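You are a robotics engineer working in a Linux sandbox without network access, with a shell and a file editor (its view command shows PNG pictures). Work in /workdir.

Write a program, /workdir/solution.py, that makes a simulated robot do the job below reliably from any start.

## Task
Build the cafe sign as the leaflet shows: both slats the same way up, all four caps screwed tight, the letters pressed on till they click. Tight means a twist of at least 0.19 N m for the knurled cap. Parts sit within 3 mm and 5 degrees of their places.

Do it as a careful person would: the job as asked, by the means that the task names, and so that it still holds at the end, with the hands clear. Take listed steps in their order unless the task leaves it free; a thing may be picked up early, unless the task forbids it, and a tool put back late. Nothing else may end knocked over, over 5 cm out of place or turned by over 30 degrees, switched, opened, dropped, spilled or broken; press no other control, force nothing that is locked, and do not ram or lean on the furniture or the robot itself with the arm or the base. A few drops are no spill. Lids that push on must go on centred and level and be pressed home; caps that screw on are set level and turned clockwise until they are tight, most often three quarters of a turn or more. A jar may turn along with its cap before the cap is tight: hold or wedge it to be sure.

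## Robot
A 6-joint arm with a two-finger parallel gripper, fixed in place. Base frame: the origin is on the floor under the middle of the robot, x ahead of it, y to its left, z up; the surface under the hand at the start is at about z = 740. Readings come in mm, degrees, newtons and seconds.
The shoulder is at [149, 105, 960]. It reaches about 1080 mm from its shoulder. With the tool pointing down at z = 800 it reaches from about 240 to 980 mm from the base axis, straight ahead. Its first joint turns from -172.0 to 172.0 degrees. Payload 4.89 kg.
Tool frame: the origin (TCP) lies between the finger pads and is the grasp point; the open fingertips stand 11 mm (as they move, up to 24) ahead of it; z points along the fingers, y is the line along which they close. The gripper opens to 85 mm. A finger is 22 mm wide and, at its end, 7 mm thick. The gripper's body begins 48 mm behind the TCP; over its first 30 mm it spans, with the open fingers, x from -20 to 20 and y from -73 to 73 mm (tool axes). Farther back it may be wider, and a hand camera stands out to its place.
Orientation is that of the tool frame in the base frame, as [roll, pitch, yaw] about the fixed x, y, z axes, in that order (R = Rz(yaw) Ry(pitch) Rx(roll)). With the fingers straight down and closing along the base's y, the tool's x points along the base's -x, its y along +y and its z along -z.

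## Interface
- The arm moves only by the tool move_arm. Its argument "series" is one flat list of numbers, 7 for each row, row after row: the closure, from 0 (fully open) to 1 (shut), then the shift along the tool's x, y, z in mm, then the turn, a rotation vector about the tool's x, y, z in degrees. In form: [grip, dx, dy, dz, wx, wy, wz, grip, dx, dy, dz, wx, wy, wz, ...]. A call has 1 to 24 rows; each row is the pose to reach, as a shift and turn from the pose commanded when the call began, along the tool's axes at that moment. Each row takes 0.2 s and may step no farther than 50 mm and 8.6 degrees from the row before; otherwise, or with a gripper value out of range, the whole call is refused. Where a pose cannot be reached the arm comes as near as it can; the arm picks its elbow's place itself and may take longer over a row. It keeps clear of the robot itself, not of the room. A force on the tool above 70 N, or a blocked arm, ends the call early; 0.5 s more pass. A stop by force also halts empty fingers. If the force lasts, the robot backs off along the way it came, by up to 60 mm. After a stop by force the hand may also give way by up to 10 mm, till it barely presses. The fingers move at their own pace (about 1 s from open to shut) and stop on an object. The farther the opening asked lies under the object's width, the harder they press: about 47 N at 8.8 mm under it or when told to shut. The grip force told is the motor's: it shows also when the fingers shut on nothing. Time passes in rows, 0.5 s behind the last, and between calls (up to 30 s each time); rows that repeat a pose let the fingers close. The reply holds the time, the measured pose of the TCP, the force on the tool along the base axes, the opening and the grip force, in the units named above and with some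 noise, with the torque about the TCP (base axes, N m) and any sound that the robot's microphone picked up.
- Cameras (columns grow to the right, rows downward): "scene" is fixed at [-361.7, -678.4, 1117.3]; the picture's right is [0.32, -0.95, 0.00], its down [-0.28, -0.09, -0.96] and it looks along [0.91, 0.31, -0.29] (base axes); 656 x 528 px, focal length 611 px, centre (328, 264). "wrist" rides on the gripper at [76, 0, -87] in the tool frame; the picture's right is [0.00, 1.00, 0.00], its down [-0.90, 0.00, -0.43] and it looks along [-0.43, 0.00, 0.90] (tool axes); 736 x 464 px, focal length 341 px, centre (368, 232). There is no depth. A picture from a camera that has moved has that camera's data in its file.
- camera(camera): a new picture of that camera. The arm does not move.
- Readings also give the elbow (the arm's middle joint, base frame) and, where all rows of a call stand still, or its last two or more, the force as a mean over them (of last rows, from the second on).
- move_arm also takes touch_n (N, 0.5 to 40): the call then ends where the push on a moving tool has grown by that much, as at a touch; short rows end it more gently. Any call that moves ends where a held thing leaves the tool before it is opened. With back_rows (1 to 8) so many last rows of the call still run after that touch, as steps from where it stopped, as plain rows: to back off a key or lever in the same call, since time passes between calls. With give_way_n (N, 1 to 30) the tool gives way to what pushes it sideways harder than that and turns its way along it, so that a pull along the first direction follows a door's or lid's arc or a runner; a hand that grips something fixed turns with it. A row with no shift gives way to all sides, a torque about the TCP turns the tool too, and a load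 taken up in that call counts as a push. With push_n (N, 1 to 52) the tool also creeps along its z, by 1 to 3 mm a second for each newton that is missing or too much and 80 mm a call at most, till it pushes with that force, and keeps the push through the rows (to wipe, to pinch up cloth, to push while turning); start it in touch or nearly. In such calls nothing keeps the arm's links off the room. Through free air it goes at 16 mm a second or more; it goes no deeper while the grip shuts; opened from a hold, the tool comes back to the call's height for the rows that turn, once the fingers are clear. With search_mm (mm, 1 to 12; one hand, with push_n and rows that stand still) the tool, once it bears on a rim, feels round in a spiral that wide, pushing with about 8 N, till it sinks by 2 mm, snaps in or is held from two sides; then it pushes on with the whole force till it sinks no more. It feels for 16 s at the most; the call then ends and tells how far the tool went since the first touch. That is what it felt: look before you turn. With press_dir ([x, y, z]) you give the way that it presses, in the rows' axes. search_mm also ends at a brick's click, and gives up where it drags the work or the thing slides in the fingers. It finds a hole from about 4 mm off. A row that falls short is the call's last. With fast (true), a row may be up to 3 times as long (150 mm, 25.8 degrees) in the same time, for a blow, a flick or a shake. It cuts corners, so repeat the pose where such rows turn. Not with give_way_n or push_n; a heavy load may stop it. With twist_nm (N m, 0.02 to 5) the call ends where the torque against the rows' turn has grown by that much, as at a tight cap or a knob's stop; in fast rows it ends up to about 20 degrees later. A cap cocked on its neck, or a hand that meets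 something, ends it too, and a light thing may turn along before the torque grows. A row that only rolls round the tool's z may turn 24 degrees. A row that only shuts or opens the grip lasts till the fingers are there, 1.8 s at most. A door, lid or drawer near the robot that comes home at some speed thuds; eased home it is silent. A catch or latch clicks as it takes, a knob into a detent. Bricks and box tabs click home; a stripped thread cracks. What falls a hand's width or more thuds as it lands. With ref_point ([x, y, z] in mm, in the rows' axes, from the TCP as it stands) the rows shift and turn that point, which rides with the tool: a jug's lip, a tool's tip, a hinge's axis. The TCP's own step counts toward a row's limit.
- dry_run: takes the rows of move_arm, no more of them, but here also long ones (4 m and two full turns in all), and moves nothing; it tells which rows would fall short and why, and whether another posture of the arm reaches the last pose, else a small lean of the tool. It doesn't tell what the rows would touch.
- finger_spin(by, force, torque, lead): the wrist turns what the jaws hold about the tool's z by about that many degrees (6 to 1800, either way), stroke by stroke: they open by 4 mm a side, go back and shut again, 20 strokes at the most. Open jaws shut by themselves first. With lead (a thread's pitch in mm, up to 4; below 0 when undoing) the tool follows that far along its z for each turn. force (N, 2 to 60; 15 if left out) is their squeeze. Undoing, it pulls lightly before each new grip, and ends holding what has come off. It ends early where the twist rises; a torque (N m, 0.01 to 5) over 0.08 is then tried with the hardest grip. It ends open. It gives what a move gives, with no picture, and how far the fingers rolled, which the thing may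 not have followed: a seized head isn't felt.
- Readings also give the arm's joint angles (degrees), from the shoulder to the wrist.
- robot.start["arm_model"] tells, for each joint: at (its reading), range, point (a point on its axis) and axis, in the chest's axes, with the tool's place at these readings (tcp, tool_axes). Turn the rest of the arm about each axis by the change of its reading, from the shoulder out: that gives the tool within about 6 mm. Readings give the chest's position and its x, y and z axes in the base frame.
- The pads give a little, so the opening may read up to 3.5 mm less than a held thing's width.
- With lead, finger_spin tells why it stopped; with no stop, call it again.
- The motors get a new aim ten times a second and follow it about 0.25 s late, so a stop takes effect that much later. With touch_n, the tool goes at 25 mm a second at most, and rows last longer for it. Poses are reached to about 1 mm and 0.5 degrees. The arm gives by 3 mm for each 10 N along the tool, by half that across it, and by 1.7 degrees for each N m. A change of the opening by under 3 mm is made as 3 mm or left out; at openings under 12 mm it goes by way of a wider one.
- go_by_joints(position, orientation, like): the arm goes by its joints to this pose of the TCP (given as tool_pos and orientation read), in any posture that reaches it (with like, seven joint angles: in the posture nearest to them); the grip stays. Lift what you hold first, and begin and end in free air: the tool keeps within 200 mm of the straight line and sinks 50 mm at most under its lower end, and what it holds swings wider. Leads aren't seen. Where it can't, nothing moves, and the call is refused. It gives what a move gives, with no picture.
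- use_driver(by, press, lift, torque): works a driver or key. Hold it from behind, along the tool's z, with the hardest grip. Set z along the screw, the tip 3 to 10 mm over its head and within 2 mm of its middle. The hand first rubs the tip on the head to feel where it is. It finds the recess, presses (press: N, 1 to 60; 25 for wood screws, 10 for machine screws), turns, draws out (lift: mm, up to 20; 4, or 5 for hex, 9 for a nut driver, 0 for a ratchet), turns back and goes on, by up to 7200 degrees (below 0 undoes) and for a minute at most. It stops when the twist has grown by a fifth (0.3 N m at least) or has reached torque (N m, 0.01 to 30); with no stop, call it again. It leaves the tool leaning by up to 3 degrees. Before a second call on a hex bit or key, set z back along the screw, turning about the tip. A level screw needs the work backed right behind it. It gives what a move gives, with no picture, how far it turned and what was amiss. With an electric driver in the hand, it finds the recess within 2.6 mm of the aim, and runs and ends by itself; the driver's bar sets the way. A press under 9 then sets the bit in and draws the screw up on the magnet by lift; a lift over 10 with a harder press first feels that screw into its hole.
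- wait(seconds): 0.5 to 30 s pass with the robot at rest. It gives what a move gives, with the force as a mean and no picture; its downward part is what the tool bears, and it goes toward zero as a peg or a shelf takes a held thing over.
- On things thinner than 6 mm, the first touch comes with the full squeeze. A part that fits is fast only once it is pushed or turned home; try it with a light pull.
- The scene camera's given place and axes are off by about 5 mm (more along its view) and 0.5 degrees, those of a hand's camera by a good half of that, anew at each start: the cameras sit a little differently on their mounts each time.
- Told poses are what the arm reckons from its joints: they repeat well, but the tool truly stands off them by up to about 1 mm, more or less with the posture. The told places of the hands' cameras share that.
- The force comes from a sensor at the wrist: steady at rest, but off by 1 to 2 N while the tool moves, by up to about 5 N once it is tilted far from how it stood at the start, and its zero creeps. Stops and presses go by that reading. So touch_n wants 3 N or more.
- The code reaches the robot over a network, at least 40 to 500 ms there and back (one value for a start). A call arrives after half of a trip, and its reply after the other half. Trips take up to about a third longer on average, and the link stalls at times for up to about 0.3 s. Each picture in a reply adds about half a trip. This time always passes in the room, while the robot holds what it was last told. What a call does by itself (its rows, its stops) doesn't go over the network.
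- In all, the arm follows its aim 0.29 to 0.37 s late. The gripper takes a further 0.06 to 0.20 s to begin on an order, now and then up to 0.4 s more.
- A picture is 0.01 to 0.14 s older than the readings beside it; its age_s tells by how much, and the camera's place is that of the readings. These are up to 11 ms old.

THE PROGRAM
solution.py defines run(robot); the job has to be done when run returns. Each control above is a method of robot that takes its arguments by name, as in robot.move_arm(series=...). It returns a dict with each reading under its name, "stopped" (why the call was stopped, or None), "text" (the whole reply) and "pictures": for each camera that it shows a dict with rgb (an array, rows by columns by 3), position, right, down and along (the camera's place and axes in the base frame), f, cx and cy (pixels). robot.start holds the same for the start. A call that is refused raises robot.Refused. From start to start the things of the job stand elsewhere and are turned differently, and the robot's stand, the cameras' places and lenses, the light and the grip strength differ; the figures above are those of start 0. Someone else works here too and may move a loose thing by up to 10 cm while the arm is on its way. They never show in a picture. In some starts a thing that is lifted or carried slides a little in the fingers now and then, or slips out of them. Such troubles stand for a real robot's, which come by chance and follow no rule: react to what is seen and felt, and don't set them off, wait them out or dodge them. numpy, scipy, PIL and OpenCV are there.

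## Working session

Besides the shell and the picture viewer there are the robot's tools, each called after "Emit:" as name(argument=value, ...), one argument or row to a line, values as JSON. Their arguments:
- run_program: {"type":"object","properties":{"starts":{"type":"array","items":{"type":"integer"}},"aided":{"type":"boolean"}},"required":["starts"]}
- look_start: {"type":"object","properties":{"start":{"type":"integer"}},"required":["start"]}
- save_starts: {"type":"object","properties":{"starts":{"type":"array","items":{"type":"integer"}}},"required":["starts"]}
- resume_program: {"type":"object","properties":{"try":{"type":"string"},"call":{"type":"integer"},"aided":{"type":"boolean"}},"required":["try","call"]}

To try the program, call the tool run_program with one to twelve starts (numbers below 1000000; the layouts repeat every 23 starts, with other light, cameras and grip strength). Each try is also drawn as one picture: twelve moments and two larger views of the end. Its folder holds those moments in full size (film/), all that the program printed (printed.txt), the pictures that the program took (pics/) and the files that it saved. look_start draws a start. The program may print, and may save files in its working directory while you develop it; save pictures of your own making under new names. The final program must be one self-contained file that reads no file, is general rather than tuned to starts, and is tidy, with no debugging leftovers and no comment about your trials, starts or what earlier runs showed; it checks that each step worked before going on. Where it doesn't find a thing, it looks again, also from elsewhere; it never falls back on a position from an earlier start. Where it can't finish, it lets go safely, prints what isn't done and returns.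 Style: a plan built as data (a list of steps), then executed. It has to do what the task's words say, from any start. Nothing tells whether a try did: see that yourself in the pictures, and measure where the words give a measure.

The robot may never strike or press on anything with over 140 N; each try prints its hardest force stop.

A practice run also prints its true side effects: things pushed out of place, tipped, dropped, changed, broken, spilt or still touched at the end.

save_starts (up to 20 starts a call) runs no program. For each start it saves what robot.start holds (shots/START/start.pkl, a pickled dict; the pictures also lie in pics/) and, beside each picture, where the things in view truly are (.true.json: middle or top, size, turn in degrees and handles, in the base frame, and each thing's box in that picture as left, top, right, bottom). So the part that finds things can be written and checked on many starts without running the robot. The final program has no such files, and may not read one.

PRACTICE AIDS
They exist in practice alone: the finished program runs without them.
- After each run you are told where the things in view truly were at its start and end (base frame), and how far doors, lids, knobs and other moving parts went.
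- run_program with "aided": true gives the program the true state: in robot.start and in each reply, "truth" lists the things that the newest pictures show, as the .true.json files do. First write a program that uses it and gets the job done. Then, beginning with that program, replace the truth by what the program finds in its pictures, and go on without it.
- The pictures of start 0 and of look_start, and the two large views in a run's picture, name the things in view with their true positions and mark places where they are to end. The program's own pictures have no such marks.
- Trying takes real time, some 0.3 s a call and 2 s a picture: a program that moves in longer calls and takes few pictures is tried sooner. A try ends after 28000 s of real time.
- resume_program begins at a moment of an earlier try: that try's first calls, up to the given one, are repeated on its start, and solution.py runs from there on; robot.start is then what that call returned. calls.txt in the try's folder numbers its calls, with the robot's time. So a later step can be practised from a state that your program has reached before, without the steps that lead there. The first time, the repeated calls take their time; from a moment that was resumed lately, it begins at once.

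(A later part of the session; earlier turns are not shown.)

Emit:
run_program(
  starts=[299,300,301,302,303,304,305,306,307,308,309,310],
)

```text
start 299: the program ran to its end; ended at 1181 s after 631 calls; force stops 0; side effects: none; picture: runs/042_start299/film.png
truly, at the start (base frame, mm): sign backboard middle [591.0, -164.0, 766.0], turned 141.0 degrees; sign spacer middle [321.0, -617.0, 750.0], turned 9.0 degrees; sign spacer middle [472.0, -696.0, 750.0], turned -65.0 degrees; sign spacer middle [672.0, -602.0, 750.0], turned -158.0 degrees; sign spacer middle [414.0, -613.0, 750.0], turned 94.0 degrees; teal arrow slat middle [973.0, -119.0, 758.0], turned -42.0 degrees; white letter slat middle [868.0, -153.0, 761.0], turned -47.0 degrees; knurled cap middle [222.0, -598.0, 748.0], turned -147.0 degrees; knurled cap middle [388.0, -521.0, 748.0], turned -158.0 degrees; knurled cap middle [525.0, -740.0, 748.0], turned -148.0 degrees; knurled cap middle [439.0, -564.0, 748.0], turned -50.0 degrees; raised f letter middle [280.0, -715.0, 747.0], turned 169.0 degrees; raised e letter middle [547.0, -339.0, 747.0], turned 43.0 degrees; raised c letter middle [814.0, -331.0, 747.0], turned 170.0 degrees; raised a letter middle [497.0, -425.0, 747.0], turned -21.0 degrees
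truly, at the end (base frame, mm): sign backboard middle [589.0, -164.0, 766.0], turned 141.0 degrees; sign spacer middle [669.0, -280.0, 768.0], turned 95.0 degrees; sign spacer middle [460.0, -110.0, 768.0], turned -152.0 degrees; sign spacer middle [510.0, -48.0, 768.0], turned 124.0 degrees; teal arrow slat middle [564.0, -195.0, 780.0], turned -39.0 degrees; white letter slat middle [614.0, -134.0, 783.0], turned -39.0 degrees; knurled cap middle [669.0, -281.0, 791.0], turned -59.0 degrees; knurled cap middle [510.0, -48.0, 791.0], turned -136.0 degrees; knurled cap middle [719.0, -219.0, 791.0], turned -172.0 degrees; knurled cap middle [460.0, -110.0, 791.0], turned -43.0 degrees; raised f letter middle [634.0, -150.0, 791.0], turned -39.0 degrees; raised e letter middle [672.0, -181.0, 791.0], turned -39.0 degrees; raised c letter middle [556.0, -86.0, 791.0], turned -39.0 degrees; raised a letter middle [595.0, -118.0, 791.0], turned -39.0 degrees
The sign is built.

start 300: the program ran to its end; ended at 1290 s after 679 calls; force stops 0; side effects: none; picture: runs/042_start300/film.png
truly, at the start (base frame, mm): sign backboard middle [309.0, 597.0, 766.0], turned -128.0 degrees; sign spacer middle [791.0, 340.0, 750.0], turned 160.0 degrees; sign spacer middle [553.0, 343.0, 750.0], turned 95.0 degrees; sign spacer middle [697.0, 267.0, 750.0], turned -15.0 degrees; sign spacer middle [611.0, 549.0, 750.0], turned -72.0 degrees; teal arrow slat middle [158.0, 870.0, 758.0], turned 43.0 degrees; white letter slat middle [237.0, 814.0, 761.0], turned 42.0 degrees; knurled cap middle [464.0, 434.0, 748.0], turned 79.0 degrees; knurled cap middle [409.0, 304.0, 748.0], turned 129.0 degrees; knurled cap middle [455.0, 373.0, 748.0],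 turned -28.0 degrees; knurled cap middle [551.0, 414.0, 748.0], turned -49.0 degrees; raised f letter middle [771.0, 579.0, 747.0], turned -120.0 degrees; raised e letter middle [732.0, 385.0, 747.0], turned -58.0 degrees; raised c letter middle [794.0, 410.0, 747.0], turned -45.0 degrees; raised a letter middle [639.0, 463.0, 747.0], turned 147.0 degrees
truly, at the end (base frame, mm): sign backboard middle [311.0, 596.0, 766.0], turned -128.0 degrees; sign spacer middle [258.0, 465.0, 768.0], turned -168.0 degrees; sign spacer middle [195.0, 515.0, 768.0], turned 28.0 degrees; teal arrow slat middle [342.0, 570.0, 780.0], turned 52.0 degrees; white letter slat middle [280.0, 620.0, 783.0], turned 52.0 degrees; knurled cap middle [195.0, 515.0, 791.0], turned 93.0 degrees; knurled cap middle [426.0, 677.0, 791.0], turned -174.0 degrees; knurled cap middle [363.0, 726.0, 791.0], turned -61.0 degrees; knurled cap middle [258.0, 465.0, 791.0], turned -33.0 degrees; raised f letter middle [295.0, 640.0, 791.0], turned 52.0 degrees; raised e letter middle [326.0, 679.0, 791.0], turned 52.0 degrees; raised c letter middle [233.0, 561.0, 791.0], turned 52.0 degrees; raised a letter middle [264.0, 600.0, 791.0], turned 52.0 degrees
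Setback: the fingers did not get the cap
The sign is built.

start 301: the program ran to its end; ended at 1592 s after 869 calls; force stops 0; side effects: none; picture: runs/042_start301/film.png
truly, at the start (base frame, mm): sign backboard middle [588.0, 699.0, 766.0], turned 124.0 degrees; sign spacer middle [674.0, 482.0, 750.0], turned -150.0 degrees; sign spacer middle [806.0, 553.0, 750.0], turned 126.0 degrees; sign spacer middle [908.0, 351.0, 750.0], turned -173.0 degrees; sign spacer middle [643.0, 245.0, 750.0], turned -22.0 degrees; teal arrow slat middle [294.0, 866.0, 758.0], turned 44.0 degrees; white letter slat middle [352.0, 807.0, 761.0], turned 48.0 degrees; knurled cap middle [915.0, 249.0, 748.0], turned -55.0 degrees; knurled cap middle [796.0, 494.0, 748.0], turned -37.0 degrees; knurled cap middle [797.0, 288.0, 748.0], turned 15.0 degrees; knurled cap middle [802.0, 435.0, 748.0], turned 118.0 degrees; raised f letter middle [915.0, 537.0, 747.0], turned 66.0 degrees; raised e letter middle [471.0, 483.0, 747.0], turned 100.0 degrees; raised c letter middle [609.0, 412.0, 747.0], turned -161.0 degrees; raised a letter middle [817.0, 356.0, 747.0], turned -42.0 degrees
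truly, at the end (base frame, mm): sign backboard middle [560.0, 663.0, 766.0], turned 135.0 degrees; sign spacer middle [683.0, 596.0, 768.0], turned -61.0 degrees; sign spacer middle [627.0, 539.0, 768.0], turned -104.0 degrees; teal arrow slat middle [531.0, 635.0, 780.0], turned -45.0 degrees; white letter slat middle [587.0, 691.0, 783.0], turned -45.0 degrees; knurled cap middle [436.0, 730.0, 791.0], turned -29.0 degrees; knurled cap middle [626.0, 539.0, 791.0], turned -26.0 degrees; knurled cap middle [493.0, 787.0, 791.0], turned -3.0 degrees; knurled cap middle [683.0, 595.0, 791.0], turned -173.0 degrees; raised f letter middle [605.0, 673.0, 791.0], turned -46.0 degrees; raised e letter middle [640.0, 638.0, 791.0], turned -46.0 degrees; raised c letter middle [534.0, 744.0, 791.0], turned -45.0 degrees; raised a letter middle [570.0, 709.0, 791.0], turned -45.0 degrees
Setback: stopped in row 8: the held thing left the tool; the commanded pose is now the measured one
Setback: stopped in row 6: the held thing left the tool; the commanded pose is now the measured one
The sign is built.

start 302: the program ran to its end; ended at 1136 s after 561 calls; force stops 0; side effects: none; picture: runs/042_start302/film.png
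truly, at the start (base frame, mm): sign backboard middle [639.0, 97.0, 766.0], turned -95.0 degrees; sign spacer middle [812.0, -53.0, 750.0], turned -131.0 degrees; sign spacer middle [498.0, -82.0, 750.0], turned -5.0 degrees; sign spacer middle [543.0, -260.0, 750.0], turned 168.0 degrees; sign spacer middle [713.0, -209.0, 750.0], turned -73.0 degrees; teal arrow slat middle [700.0, 444.0, 758.0], turned 2.0 degrees; white letter slat middle [707.0, 361.0, 761.0], turned 4.0 degrees; knurled cap middle [518.0, -392.0, 748.0], turned 133.0 degrees; knurled cap middle [428.0, -125.0, 748.0], turned -53.0 degrees; knurled cap middle [936.0, -135.0, 748.0], turned 90.0 degrees; knurled cap middle [568.0, -319.0, 748.0], turned -130.0 degrees; raised f letter middle [627.0, -397.0, 747.0], turned -176.0 degrees; raised e letter middle [780.0, 78.0, 747.0], turned 54.0 degrees; raised c letter middle [855.0, 42.0, 747.0], turned -153.0 degrees; raised a letter middle [819.0, -249.0, 747.0], turned 93.0 degrees
truly, at the end (base frame, mm): sign backboard middle [639.0, 97.0, 766.0], turned -95.0 degrees; sign spacer middle [667.0, -41.0, 768.0], turned -119.0 degrees; sign spacer middle [588.0, -35.0, 768.0], turned -48.0 degrees; teal arrow slat middle [599.0, 100.0, 780.0], turned -95.0 degrees; white letter slat middle [678.0, 93.0, 783.0], turned -95.0 degrees; knurled cap middle [668.0, -41.0, 791.0], turned -150.0 degrees; knurled cap middle [690.0, 228.0, 791.0], turned -70.0 degrees; knurled cap middle [588.0, -35.0, 791.0], turned 42.0 degrees; knurled cap middle [610.0, 234.0, 791.0], turned -89.0 degrees; raised f letter middle [676.0, 69.0, 791.0], turned -95.0 degrees; raised e letter middle [672.0, 19.0, 791.0], turned -94.0 degrees; raised c letter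 middle [684.0, 168.0, 791.0], turned -95.0 degrees; raised a letter middle [680.0, 118.0, 791.0], turned -95.0 degrees
The sign is built.

start 303: the program ran to its end; ended at 1430 s after 753 calls; force stops 0; side effects: none; picture: runs/042_start303/film.png
truly, at the start (base frame, mm): sign backboard middle [517.0, 677.0, 766.0], turned -55.0 degrees; sign spacer middle [451.0, 411.0, 750.0], turned -156.0 degrees; sign spacer middle [824.0, 301.0, 750.0], turned -95.0 degrees; sign spacer middle [856.0, 337.0, 750.0], turned -138.0 degrees; sign spacer middle [356.0, 557.0, 750.0], turned 141.0 degrees; teal arrow slat middle [245.0, 891.0, 758.0], turned 46.0 degrees; white letter slat middle [325.0, 845.0, 761.0], turned 41.0 degrees; knurled cap middle [656.0, 427.0, 748.0], turned -68.0 degrees; knurled cap middle [715.0, 267.0, 748.0], turned 99.0 degrees; knurled cap middle [732.0, 348.0, 748.0], turned 123.0 degrees; knurled cap middle [882.0, 505.0, 748.0], turned 177.0 degrees; raised f letter middle [471.0, 255.0, 747.0], turned 126.0 degrees; raised e letter middle [375.0, 381.0, 747.0], turned -21.0 degrees; raised c letter middle [804.0, 389.0, 747.0], turned -121.0 degrees; raised a letter middle [742.0, 477.0, 747.0], turned -128.0 degrees
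truly, at the end (base frame, mm): sign backboard middle [514.0, 665.0, 766.0], turned -56.0 degrees; sign spacer middle [623.0, 576.0, 768.0], turned -27.0 degrees; sign spacer middle [557.0, 531.0, 768.0], turned -130.0 degrees; teal arrow slat middle [481.0, 643.0, 780.0], turned -56.0 degrees; white letter slat middle [547.0, 688.0, 783.0], turned -56.0 degrees; knurled cap middle [406.0, 755.0, 791.0], turned -77.0 degrees; knurled cap middle [623.0, 576.0, 791.0], turned 146.0 degrees; knurled cap middle [472.0, 800.0, 791.0], turned 87.0 degrees; knurled cap middle [557.0, 531.0, 791.0], turned 129.0 degrees; raised f letter middle [561.0, 667.0, 791.0], turned -56.0 degrees; raised e letter middle [589.0, 626.0, 791.0], turned -56.0 degrees; raised c letter middle [505.0, 750.0, 791.0], turned -56.0 degrees; raised a letter middle [533.0, 709.0, 791.0], turned -56.0 degrees
Setback: stopped in row 5: the held thing left the tool; the commanded pose is now the measured one
The sign is built.

start 304: the program ran to its end; ended at 1258 s after 649 calls; force stops 0; side effects: none; picture: runs/042_start304/film.png
truly, at the start (base frame, mm): sign backboard middle [599.0, 202.0, 766.0], turned -9.0 degrees; sign spacer middle [555.0, -285.0, 750.0], turned 44.0 degrees; sign spacer middle [868.0, 88.0, 750.0], turned -124.0 degrees; sign spacer middle [923.0, 9.0, 750.0], turned -170.0 degrees; sign spacer middle [608.0, 33.0, 750.0], turned 62.0 degrees; teal arrow slat middle [701.0, 546.0, 758.0], turned -3.0 degrees; white letter slat middle [725.0, 460.0, 761.0], turned -2.0 degrees; knurled cap middle [690.0, -143.0, 748.0], turned -9.0 degrees; knurled cap middle [516.0, 2.0, 748.0], turned 114.0 degrees; knurled cap middle [640.0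, -54.0, 748.0], turned 4.0 degrees; knurled cap middle [953.0, -39.0, 748.0], turned -21.0 degrees; raised f letter middle [670.0, 47.0, 747.0], turned 87.0 degrees; raised e letter middle [744.0, -66.0, 747.0], turned 153.0 degrees; raised c letter middle [800.0, 49.0, 747.0], turned -138.0 degrees; raised a letter middle [522.0, -185.0, 747.0], turned 95.0 degrees
truly, at the end (base frame, mm): sign backboard middle [589.0, 193.0, 766.0], turned -13.0 degrees; sign spacer middle [448.0, 185.0, 768.0], turned 115.0 degrees; sign spacer middle [711.0, 123.0, 768.0], turned -147.0 degrees; teal arrow slat middle [579.0, 154.0, 780.0], turned -13.0 degrees; white letter slat middle [597.0, 232.0, 783.0], turned -13.0 degrees; knurled cap middle [467.0, 263.0, 791.0], turned -27.0 degrees; knurled cap middle [711.0, 123.0, 791.0], turned 161.0 degrees; knurled cap middle [448.0, 185.0, 791.0], turned 49.0 degrees; knurled cap middle [729.0, 201.0, 791.0], turned -78.0 degrees; raised f letter middle [622.0, 226.0, 791.0], turned -13.0 degrees; raised e letter middle [670.0, 215.0, 791.0], turned -13.0 degrees; raised c letter middle [524.0, 249.0, 791.0], turned -14.0 degrees; raised a letter middle [573.0, 237.0, 791.0], turned -13.0 degrees
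The sign is built.

start 305: the program ran to its end; ended at 1160 s after 613 calls; force stops 0; side effects: none; picture: runs/042_start305/film.png
truly, at the start (base frame, mm): sign backboard middle [638.0, 330.0, 766.0], turned -171.0 degrees; sign spacer middle [538.0, -261.0, 750.0], turned 80.0 degrees; sign spacer middle [460.0, -210.0, 750.0], turned 126.0 degrees; sign spacer middle [866.0, -14.0, 750.0], turned 152.0 degrees; sign spacer middle [421.0, 158.0, 750.0], turned 175.0 degrees; teal arrow slat middle [645.0, 607.0, 758.0], turned -3.0 degrees; white letter slat middle [653.0, 512.0, 761.0], turned 5.0 degrees; knurled cap middle [634.0, 104.0, 748.0], turned 103.0 degrees; knurled cap middle [652.0, -120.0, 748.0], turned -2.0 degrees; knurled cap middle [577.0, 148.0, 748.0], turned -171.0 degrees; knurled cap middle [718.0, 90.0, 748.0], turned -92.0 degrees; raised f letter middle [780.0, 76.0, 747.0], turned -146.0 degrees; raised e letter middle [636.0, -69.0, 747.0], turned 69.0 degrees; raised c letter middle [447.0, -138.0, 747.0], turned -44.0 degrees; raised a letter middle [507.0, 80.0, 747.0], turned -1.0 degrees
truly, at the end (base frame, mm): sign backboard middle [638.0, 330.0, 766.0], turned -171.0 degrees; sign spacer middle [765.0, 391.0, 768.0], turned 83.0 degrees; sign spacer middle [512.0, 268.0, 768.0], turned -140.0 degrees; sign spacer middle [498.0, 347.0, 768.0], turned 167.0 degrees; teal arrow slat middle [644.0, 290.0, 780.0], turned 10.0 degrees; white letter slat middle [632.0, 368.0, 783.0], turned 9.0 degrees; knurled cap middle [764.0, 391.0, 791.0], turned 58.0 degrees; knurled cap middle [777.0, 312.0, 791.0], turned 76.0 degrees; knurled cap middle [498.0, 347.0, 791.0], turned -164.0 degrees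; knurled cap middle [511.0, 268.0, 791.0], turned -106.0 degrees; raised f letter middle [656.0, 372.0, 791.0], turned 9.0 degrees; raised e letter middle [706.0, 381.0, 791.0], turned 10.0 degrees; raised c letter middle [558.0, 356.0, 791.0], turned 9.0 degrees; raised a letter middle [607.0, 364.0, 791.0], turned 9.0 degrees
The sign is built.

start 306: the program ran to its end; ended at 1536 s after 779 calls; force stops 0; side effects: none; picture: runs/042_start306/film.png
truly, at the start (base frame, mm): sign backboard middle [417.0, 565.0, 766.0], turned 6.0 degrees; sign spacer middle [756.0, 321.0, 750.0], turned -166.0 degrees; sign spacer middle [944.0, 592.0, 750.0], turned -49.0 degrees; sign spacer middle [499.0, 296.0, 750.0], turned 172.0 degrees; sign spacer middle [524.0, 347.0, 750.0], turned 148.0 degrees; teal arrow slat middle [274.0, 920.0, 758.0], turned 44.0 degrees; white letter slat middle [332.0, 832.0, 761.0], turned 42.0 degrees; knurled cap middle [609.0, 377.0, 748.0], turned 156.0 degrees; knurled cap middle [704.0, 448.0, 748.0], turned -6.0 degrees; knurled cap middle [699.0, 534.0, 748.0], turned 155.0 degrees; knurled cap middle [833.0, 600.0, 748.0], turned -171.0 degrees; raised f letter middle [650.0, 298.0, 747.0], turned 58.0 degrees; raised e letter middle [801.0, 477.0, 747.0], turned 124.0 degrees; raised c letter middle [627.0, 701.0, 747.0], turned 161.0 degrees; raised a letter middle [760.0, 423.0, 747.0], turned -120.0 degrees
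truly, at the end (base frame, mm): sign backboard middle [418.0, 565.0, 766.0], turned 6.0 degrees; sign spacer middle [287.0, 512.0, 768.0], turned -42.0 degrees; sign spacer middle [556.0, 538.0, 768.0], turned 11.0 degrees; sign spacer middle [279.0, 591.0, 768.0], turned -153.0 degrees; teal arrow slat middle [421.0, 525.0, 780.0], turned 6.0 degrees; white letter slat middle [414.0, 604.0, 783.0], turned 6.0 degrees; knurled cap middle [279.0, 591.0, 791.0], turned 177.0 degrees; knurled cap middle [548.0, 618.0, 791.0], turned -79.0 degrees; knurled cap middle [287.0, 512.0, 791.0], turned 174.0 degrees; knurled cap middle [556.0, 538.0, 791.0], turned -157.0 degrees; raised f letter middle [439.0, 607.0, 791.0], turned 6.0 degrees; raised e letter middle [489.0, 612.0, 791.0], turned 6.0 degrees; raised c letter middle [339.0, 597.0, 791.0], turned 6.0 degrees; raised a letter middle [389.0, 602.0, 791.0], turned 6.0 degrees
Setback: stopped in row 8: the held thing left the tool; the commanded pose is now the measured one
The sign is built.

start 307: the program ran to its end; ended at 1317 s after 700 calls; force stops 0; side effects: none; picture: runs/042_start307/film.png
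truly, at the start (base frame, mm): sign backboard middle [549.0, 552.0, 766.0], turned -46.0 degrees; sign spacer middle [890.0, 407.0, 750.0], turned -101.0 degrees; sign spacer middle [736.0, 232.0, 750.0], turned -76.0 degrees; sign spacer middle [937.0, 253.0, 750.0], turned -167.0 degrees; sign spacer middle [524.0, 306.0, 750.0], turned 42.0 degrees; teal arrow slat middle [318.0, 813.0, 758.0], turned 45.0 degrees; white letter slat middle [390.0, 780.0, 761.0], turned 48.0 degrees; knurled cap middle [763.0, 427.0, 748.0], turned 137.0 degrees; knurled cap middle [666.0, 231.0, 748.0], turned -112.0 degrees; knurled cap middle [822.0, 274.0, 748.0], turned 21.0 degrees; knurled cap middle [758.0, 192.0, 748.0], turned 122.0 degrees; raised f letter middle [811.0, 387.0, 747.0], turned -170.0 degrees; raised e letter middle [475.0, 405.0, 747.0], turned -122.0 degrees; raised c letter middle [654.0, 625.0, 747.0], turned 134.0 degrees; raised a letter middle [474.0, 276.0, 747.0], turned -18.0 degrees
truly, at the end (base frame, mm): sign backboard middle [548.0, 548.0, 766.0], turned -45.0 degrees; sign spacer middle [671.0, 480.0, 768.0], turned 23.0 degrees; sign spacer middle [614.0, 424.0, 768.0], turned -87.0 degrees; teal arrow slat middle [519.0, 519.0, 780.0], turned -46.0 degrees; white letter slat middle [576.0, 576.0, 783.0], turned -45.0 degrees; knurled cap middle [671.0, 480.0, 791.0], turned 179.0 degrees; knurled cap middle [424.0, 616.0, 791.0], turned -95.0 degrees; knurled cap middle [481.0, 672.0, 791.0], turned 8.0 degrees; knurled cap middle [614.0, 423.0, 791.0], turned 162.0 degrees; raised f letter middle [593.0, 558.0, 791.0], turned -45.0 degrees; raised e letter middle [629.0, 522.0, 791.0], turned -45.0 degrees; raised c letter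 middle [523.0, 629.0, 791.0], turned -45.0 degrees; raised a letter middle [558.0, 593.0, 791.0], turned -46.0 degrees
Setback: stopped in row 8: the held thing left the tool; the commanded pose is now the measured one
The sign is built.

start 308: the program ran to its end; ended at 1444 s after 684 calls; force stops 0; side effects: none; picture: runs/042_start308/film.png
truly, at the start (base frame, mm): sign backboard middle [403.0, 627.0, 766.0], turned -136.0 degrees; sign spacer middle [694.0, 272.0, 750.0], turned 155.0 degrees; sign spacer middle [627.0, 705.0, 750.0], turned 20.0 degrees; sign spacer middle [564.0, 513.0, 750.0], turned 114.0 degrees; sign spacer middle [590.0, 449.0, 750.0], turned 139.0 degrees; teal arrow slat middle [320.0, 946.0, 758.0], turned 42.0 degrees; white letter slat middle [365.0, 878.0, 761.0], turned 44.0 degrees; knurled cap middle [408.0, 468.0, 748.0], turned -138.0 degrees; knurled cap middle [816.0, 273.0, 748.0], turned -114.0 degrees; knurled cap middle [855.0, 329.0, 748.0], turned -7.0 degrees; knurled cap middle [472.0, 447.0, 748.0], turned -109.0 degrees; raised f letter middle [845.0, 605.0, 747.0], turned -140.0 degrees; raised e letter middle [803.0, 521.0, 747.0], turned -8.0 degrees; raised c letter middle [733.0, 376.0, 747.0], turned 132.0 degrees; raised a letter middle [650.0, 359.0, 747.0], turned 123.0 degrees
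truly, at the end (base frame, mm): sign backboard middle [403.0, 626.0, 766.0], turned -136.0 degrees; sign spacer middle [528.0, 692.0, 768.0], turned -122.0 degrees; sign spacer middle [279.0, 560.0, 768.0], turned 23.0 degrees; sign spacer middle [471.0, 750.0, 768.0], turned 83.0 degrees; sign spacer middle [335.0, 502.0, 768.0], turned 156.0 degrees; teal arrow slat middle [432.0, 598.0, 780.0], turned 44.0 degrees; white letter slat middle [376.0, 654.0, 783.0], turned 44.0 degrees; knurled cap middle [528.0, 692.0, 791.0], turned -24.0 degrees; knurled cap middle [472.0, 749.0, 791.0], turned -128.0 degrees; knurled cap middle [279.0, 560.0, 791.0], turned 19.0 degrees; knurled cap middle [335.0, 503.0, 791.0], turned -107.0 degrees; raised f letter middle [393.0, 671.0, 791.0], turned 44.0 degrees; raised e letter middle [429.0, 706.0, 791.0], turned 44.0 degrees; raised c letter middle [322.0, 601.0, 791.0], turned 45.0 degrees; raised a letter middle [358.0, 636.0, 791.0], turned 45.0 degrees
Setback: the fingers did not get the spacer
The sign is built.

start 309: the program ran to its end; ended at 1192 s after 650 calls; force stops 0; side effects: none; picture: runs/042_start309/film.png
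truly, at the start (base frame, mm): sign backboard middle [360.0, 486.0, 766.0], turned -152.0 degrees; sign spacer middle [571.0, 623.0, 750.0], turned -14.0 degrees; sign spacer middle [621.0, 345.0, 750.0], turned -77.0 degrees; sign spacer middle [489.0, 319.0, 750.0], turned 78.0 degrees; sign spacer middle [561.0, 319.0, 750.0], turned 87.0 degrees; teal arrow slat middle [224.0, 830.0, 758.0], turned 42.0 degrees; white letter slat middle [267.0, 762.0, 761.0], turned 44.0 degrees; knurled cap middle [473.0, 241.0, 748.0], turned 156.0 degrees; knurled cap middle [676.0, 158.0, 748.0], turned -123.0 degrees; knurled cap middle [702.0, 269.0, 748.0], turned -177.0 degrees; knurled cap middle [509.0, 399.0, 748.0], turned -109.0 degrees; raised f letter middle [417.0, 193.0, 747.0], turned -35.0 degrees; raised e letter middle [616.0, 276.0, 747.0], turned -32.0 degrees; raised c letter middle [632.0, 553.0, 747.0], turned 65.0 degrees; raised a letter middle [731.0, 562.0, 747.0], turned -162.0 degrees
truly, at the end (base frame, mm): sign backboard middle [360.0, 485.0, 766.0], turned -151.0 degrees; sign spacer middle [261.0, 386.0, 768.0], turned 18.0 degrees; sign spacer middle [222.0, 456.0, 768.0], turned 96.0 degrees; teal arrow slat middle [379.0, 450.0, 780.0], turned 29.0 degrees; white letter slat middle [342.0, 520.0, 783.0], turned 29.0 degrees; knurled cap middle [459.0, 585.0, 791.0], turned 128.0 degrees; knurled cap middle [498.0, 515.0, 791.0], turned -62.0 degrees; knurled cap middle [222.0, 456.0, 791.0], turned -171.0 degrees; knurled cap middle [261.0, 385.0, 791.0], turned -73.0 degrees; raised f letter middle [364.0, 532.0, 791.0], turned 29.0 degrees; raised e letter middle [407.0, 556.0, 791.0], turned 29.0 degrees; raised c letter middle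 [276.0, 484.0, 791.0], turned 29.0 degrees; raised a letter middle [320.0, 508.0, 791.0], turned 29.0 degrees
The sign is built.

start 310: the program ran to its end; ended at 1541 s after 750 calls; force stops 0; side effects: none; picture: runs/042_start310/film.png
truly, at the start (base frame, mm): sign backboard middle [672.0, 671.0, 766.0], turned -37.0 degrees; sign spacer middle [952.0, 300.0, 750.0], turned -48.0 degrees; sign spacer middle [815.0, 274.0, 750.0], turned 0.0 degrees; sign spacer middle [474.0, 528.0, 750.0], turned 25.0 degrees; sign spacer middle [691.0, 327.0, 750.0], turned -137.0 degrees; teal arrow slat middle [380.0, 884.0, 758.0], turned 45.0 degrees; white letter slat middle [419.0, 812.0, 761.0], turned 47.0 degrees; knurled cap middle [521.0, 614.0, 748.0], turned -114.0 degrees; knurled cap middle [763.0, 379.0, 748.0], turned -1.0 degrees; knurled cap middle [874.0, 397.0, 748.0], turned -123.0 degrees; knurled cap middle [853.0, 503.0, 748.0], turned 105.0 degrees; raised f letter middle [679.0, 257.0, 747.0], turned -27.0 degrees; raised e letter middle [763.0, 212.0, 747.0], turned -122.0 degrees; raised c letter middle [618.0, 411.0, 747.0], turned -99.0 degrees; raised a letter middle [897.0, 169.0, 747.0], turned 71.0 degrees
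truly, at the end (base frame, mm): sign backboard middle [629.0, 635.0, 766.0], turned -42.0 degrees; sign spacer middle [703.0, 515.0, 768.0], turned -11.0 degrees; sign spacer middle [501.0, 694.0, 768.0], turned 41.0 degrees; sign spacer middle [555.0, 753.0, 768.0], turned -12.0 degrees; sign spacer middle [757.0, 575.0, 768.0], turned -65.0 degrees; teal arrow slat middle [603.0, 604.0, 780.0], turned -42.0 degrees; white letter slat middle [656.0, 664.0, 783.0], turned -42.0 degrees; knurled cap middle [704.0, 515.0, 791.0], turned -124.0 degrees; knurled cap middle [555.0, 754.0, 791.0], turned -25.0 degrees; knurled cap middle [757.0, 575.0, 791.0], turned -55.0 degrees; knurled cap middle [502.0, 694.0, 791.0], turned 120.0 degrees; raised f letter middle [675.0, 647.0, 791.0], turned -42.0 degrees; raised e letter middle [712.0, 614.0, 791.0], turned -41.0 degrees; raised c letter middle [600.0, 714.0, 791.0], turned -42.0 degrees; raised a letter middle [637.0, 681.0, 791.0], turned -42.0 degrees
Setback: the fingers did not get the spacer
The sign is built.
```

View /workdir/runs/042_start310/film.png

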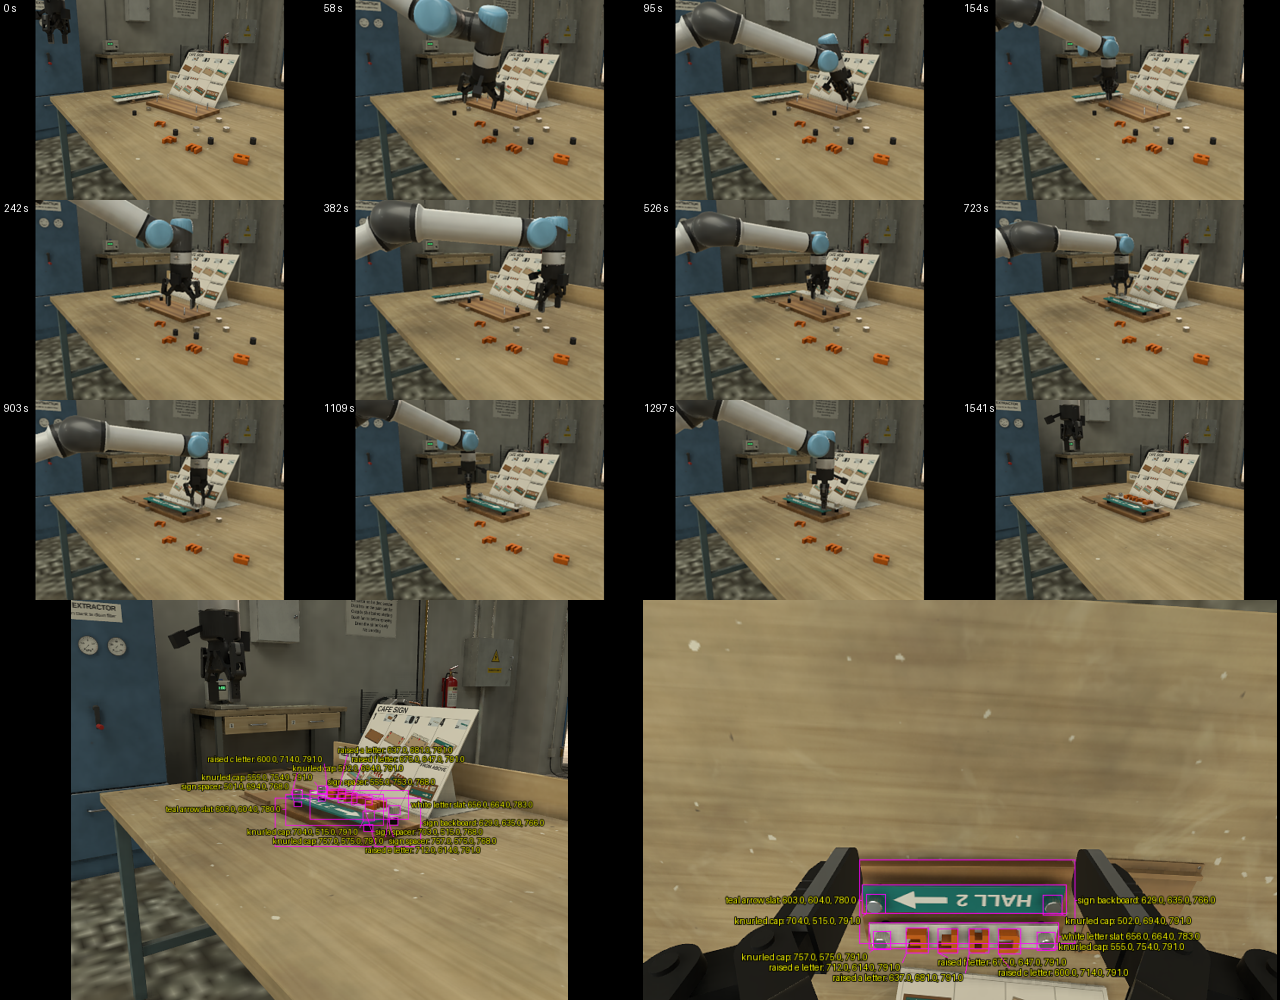

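```bash
cd /workdir && ls runs/042_start310 runs/042_start310/film && tail -5 runs/042_start310/calls.txt | cut -c1-300 && cat runs/042_start310/printed.txt
```

```text
runs/042_start310:
calls.txt
film
film.png
pics
printed.txt
solution.py

runs/042_start310/film:
00_0s.png
01_58s.png
02_95s.png
03_154s.png
04_242s.png
05_382s.png
06_526s.png
07_723s.png
08_903s.png
09_1109s.png
10_1297s.png
11_1541s.png
746 1531.9 s move_arm
747 1536.0 s move_arm
748 1537.2 s wait
749 1537.5 s camera
750 1541.2 s move_arm
Setback: the fingers did not get the spacer
The sign is built.
```

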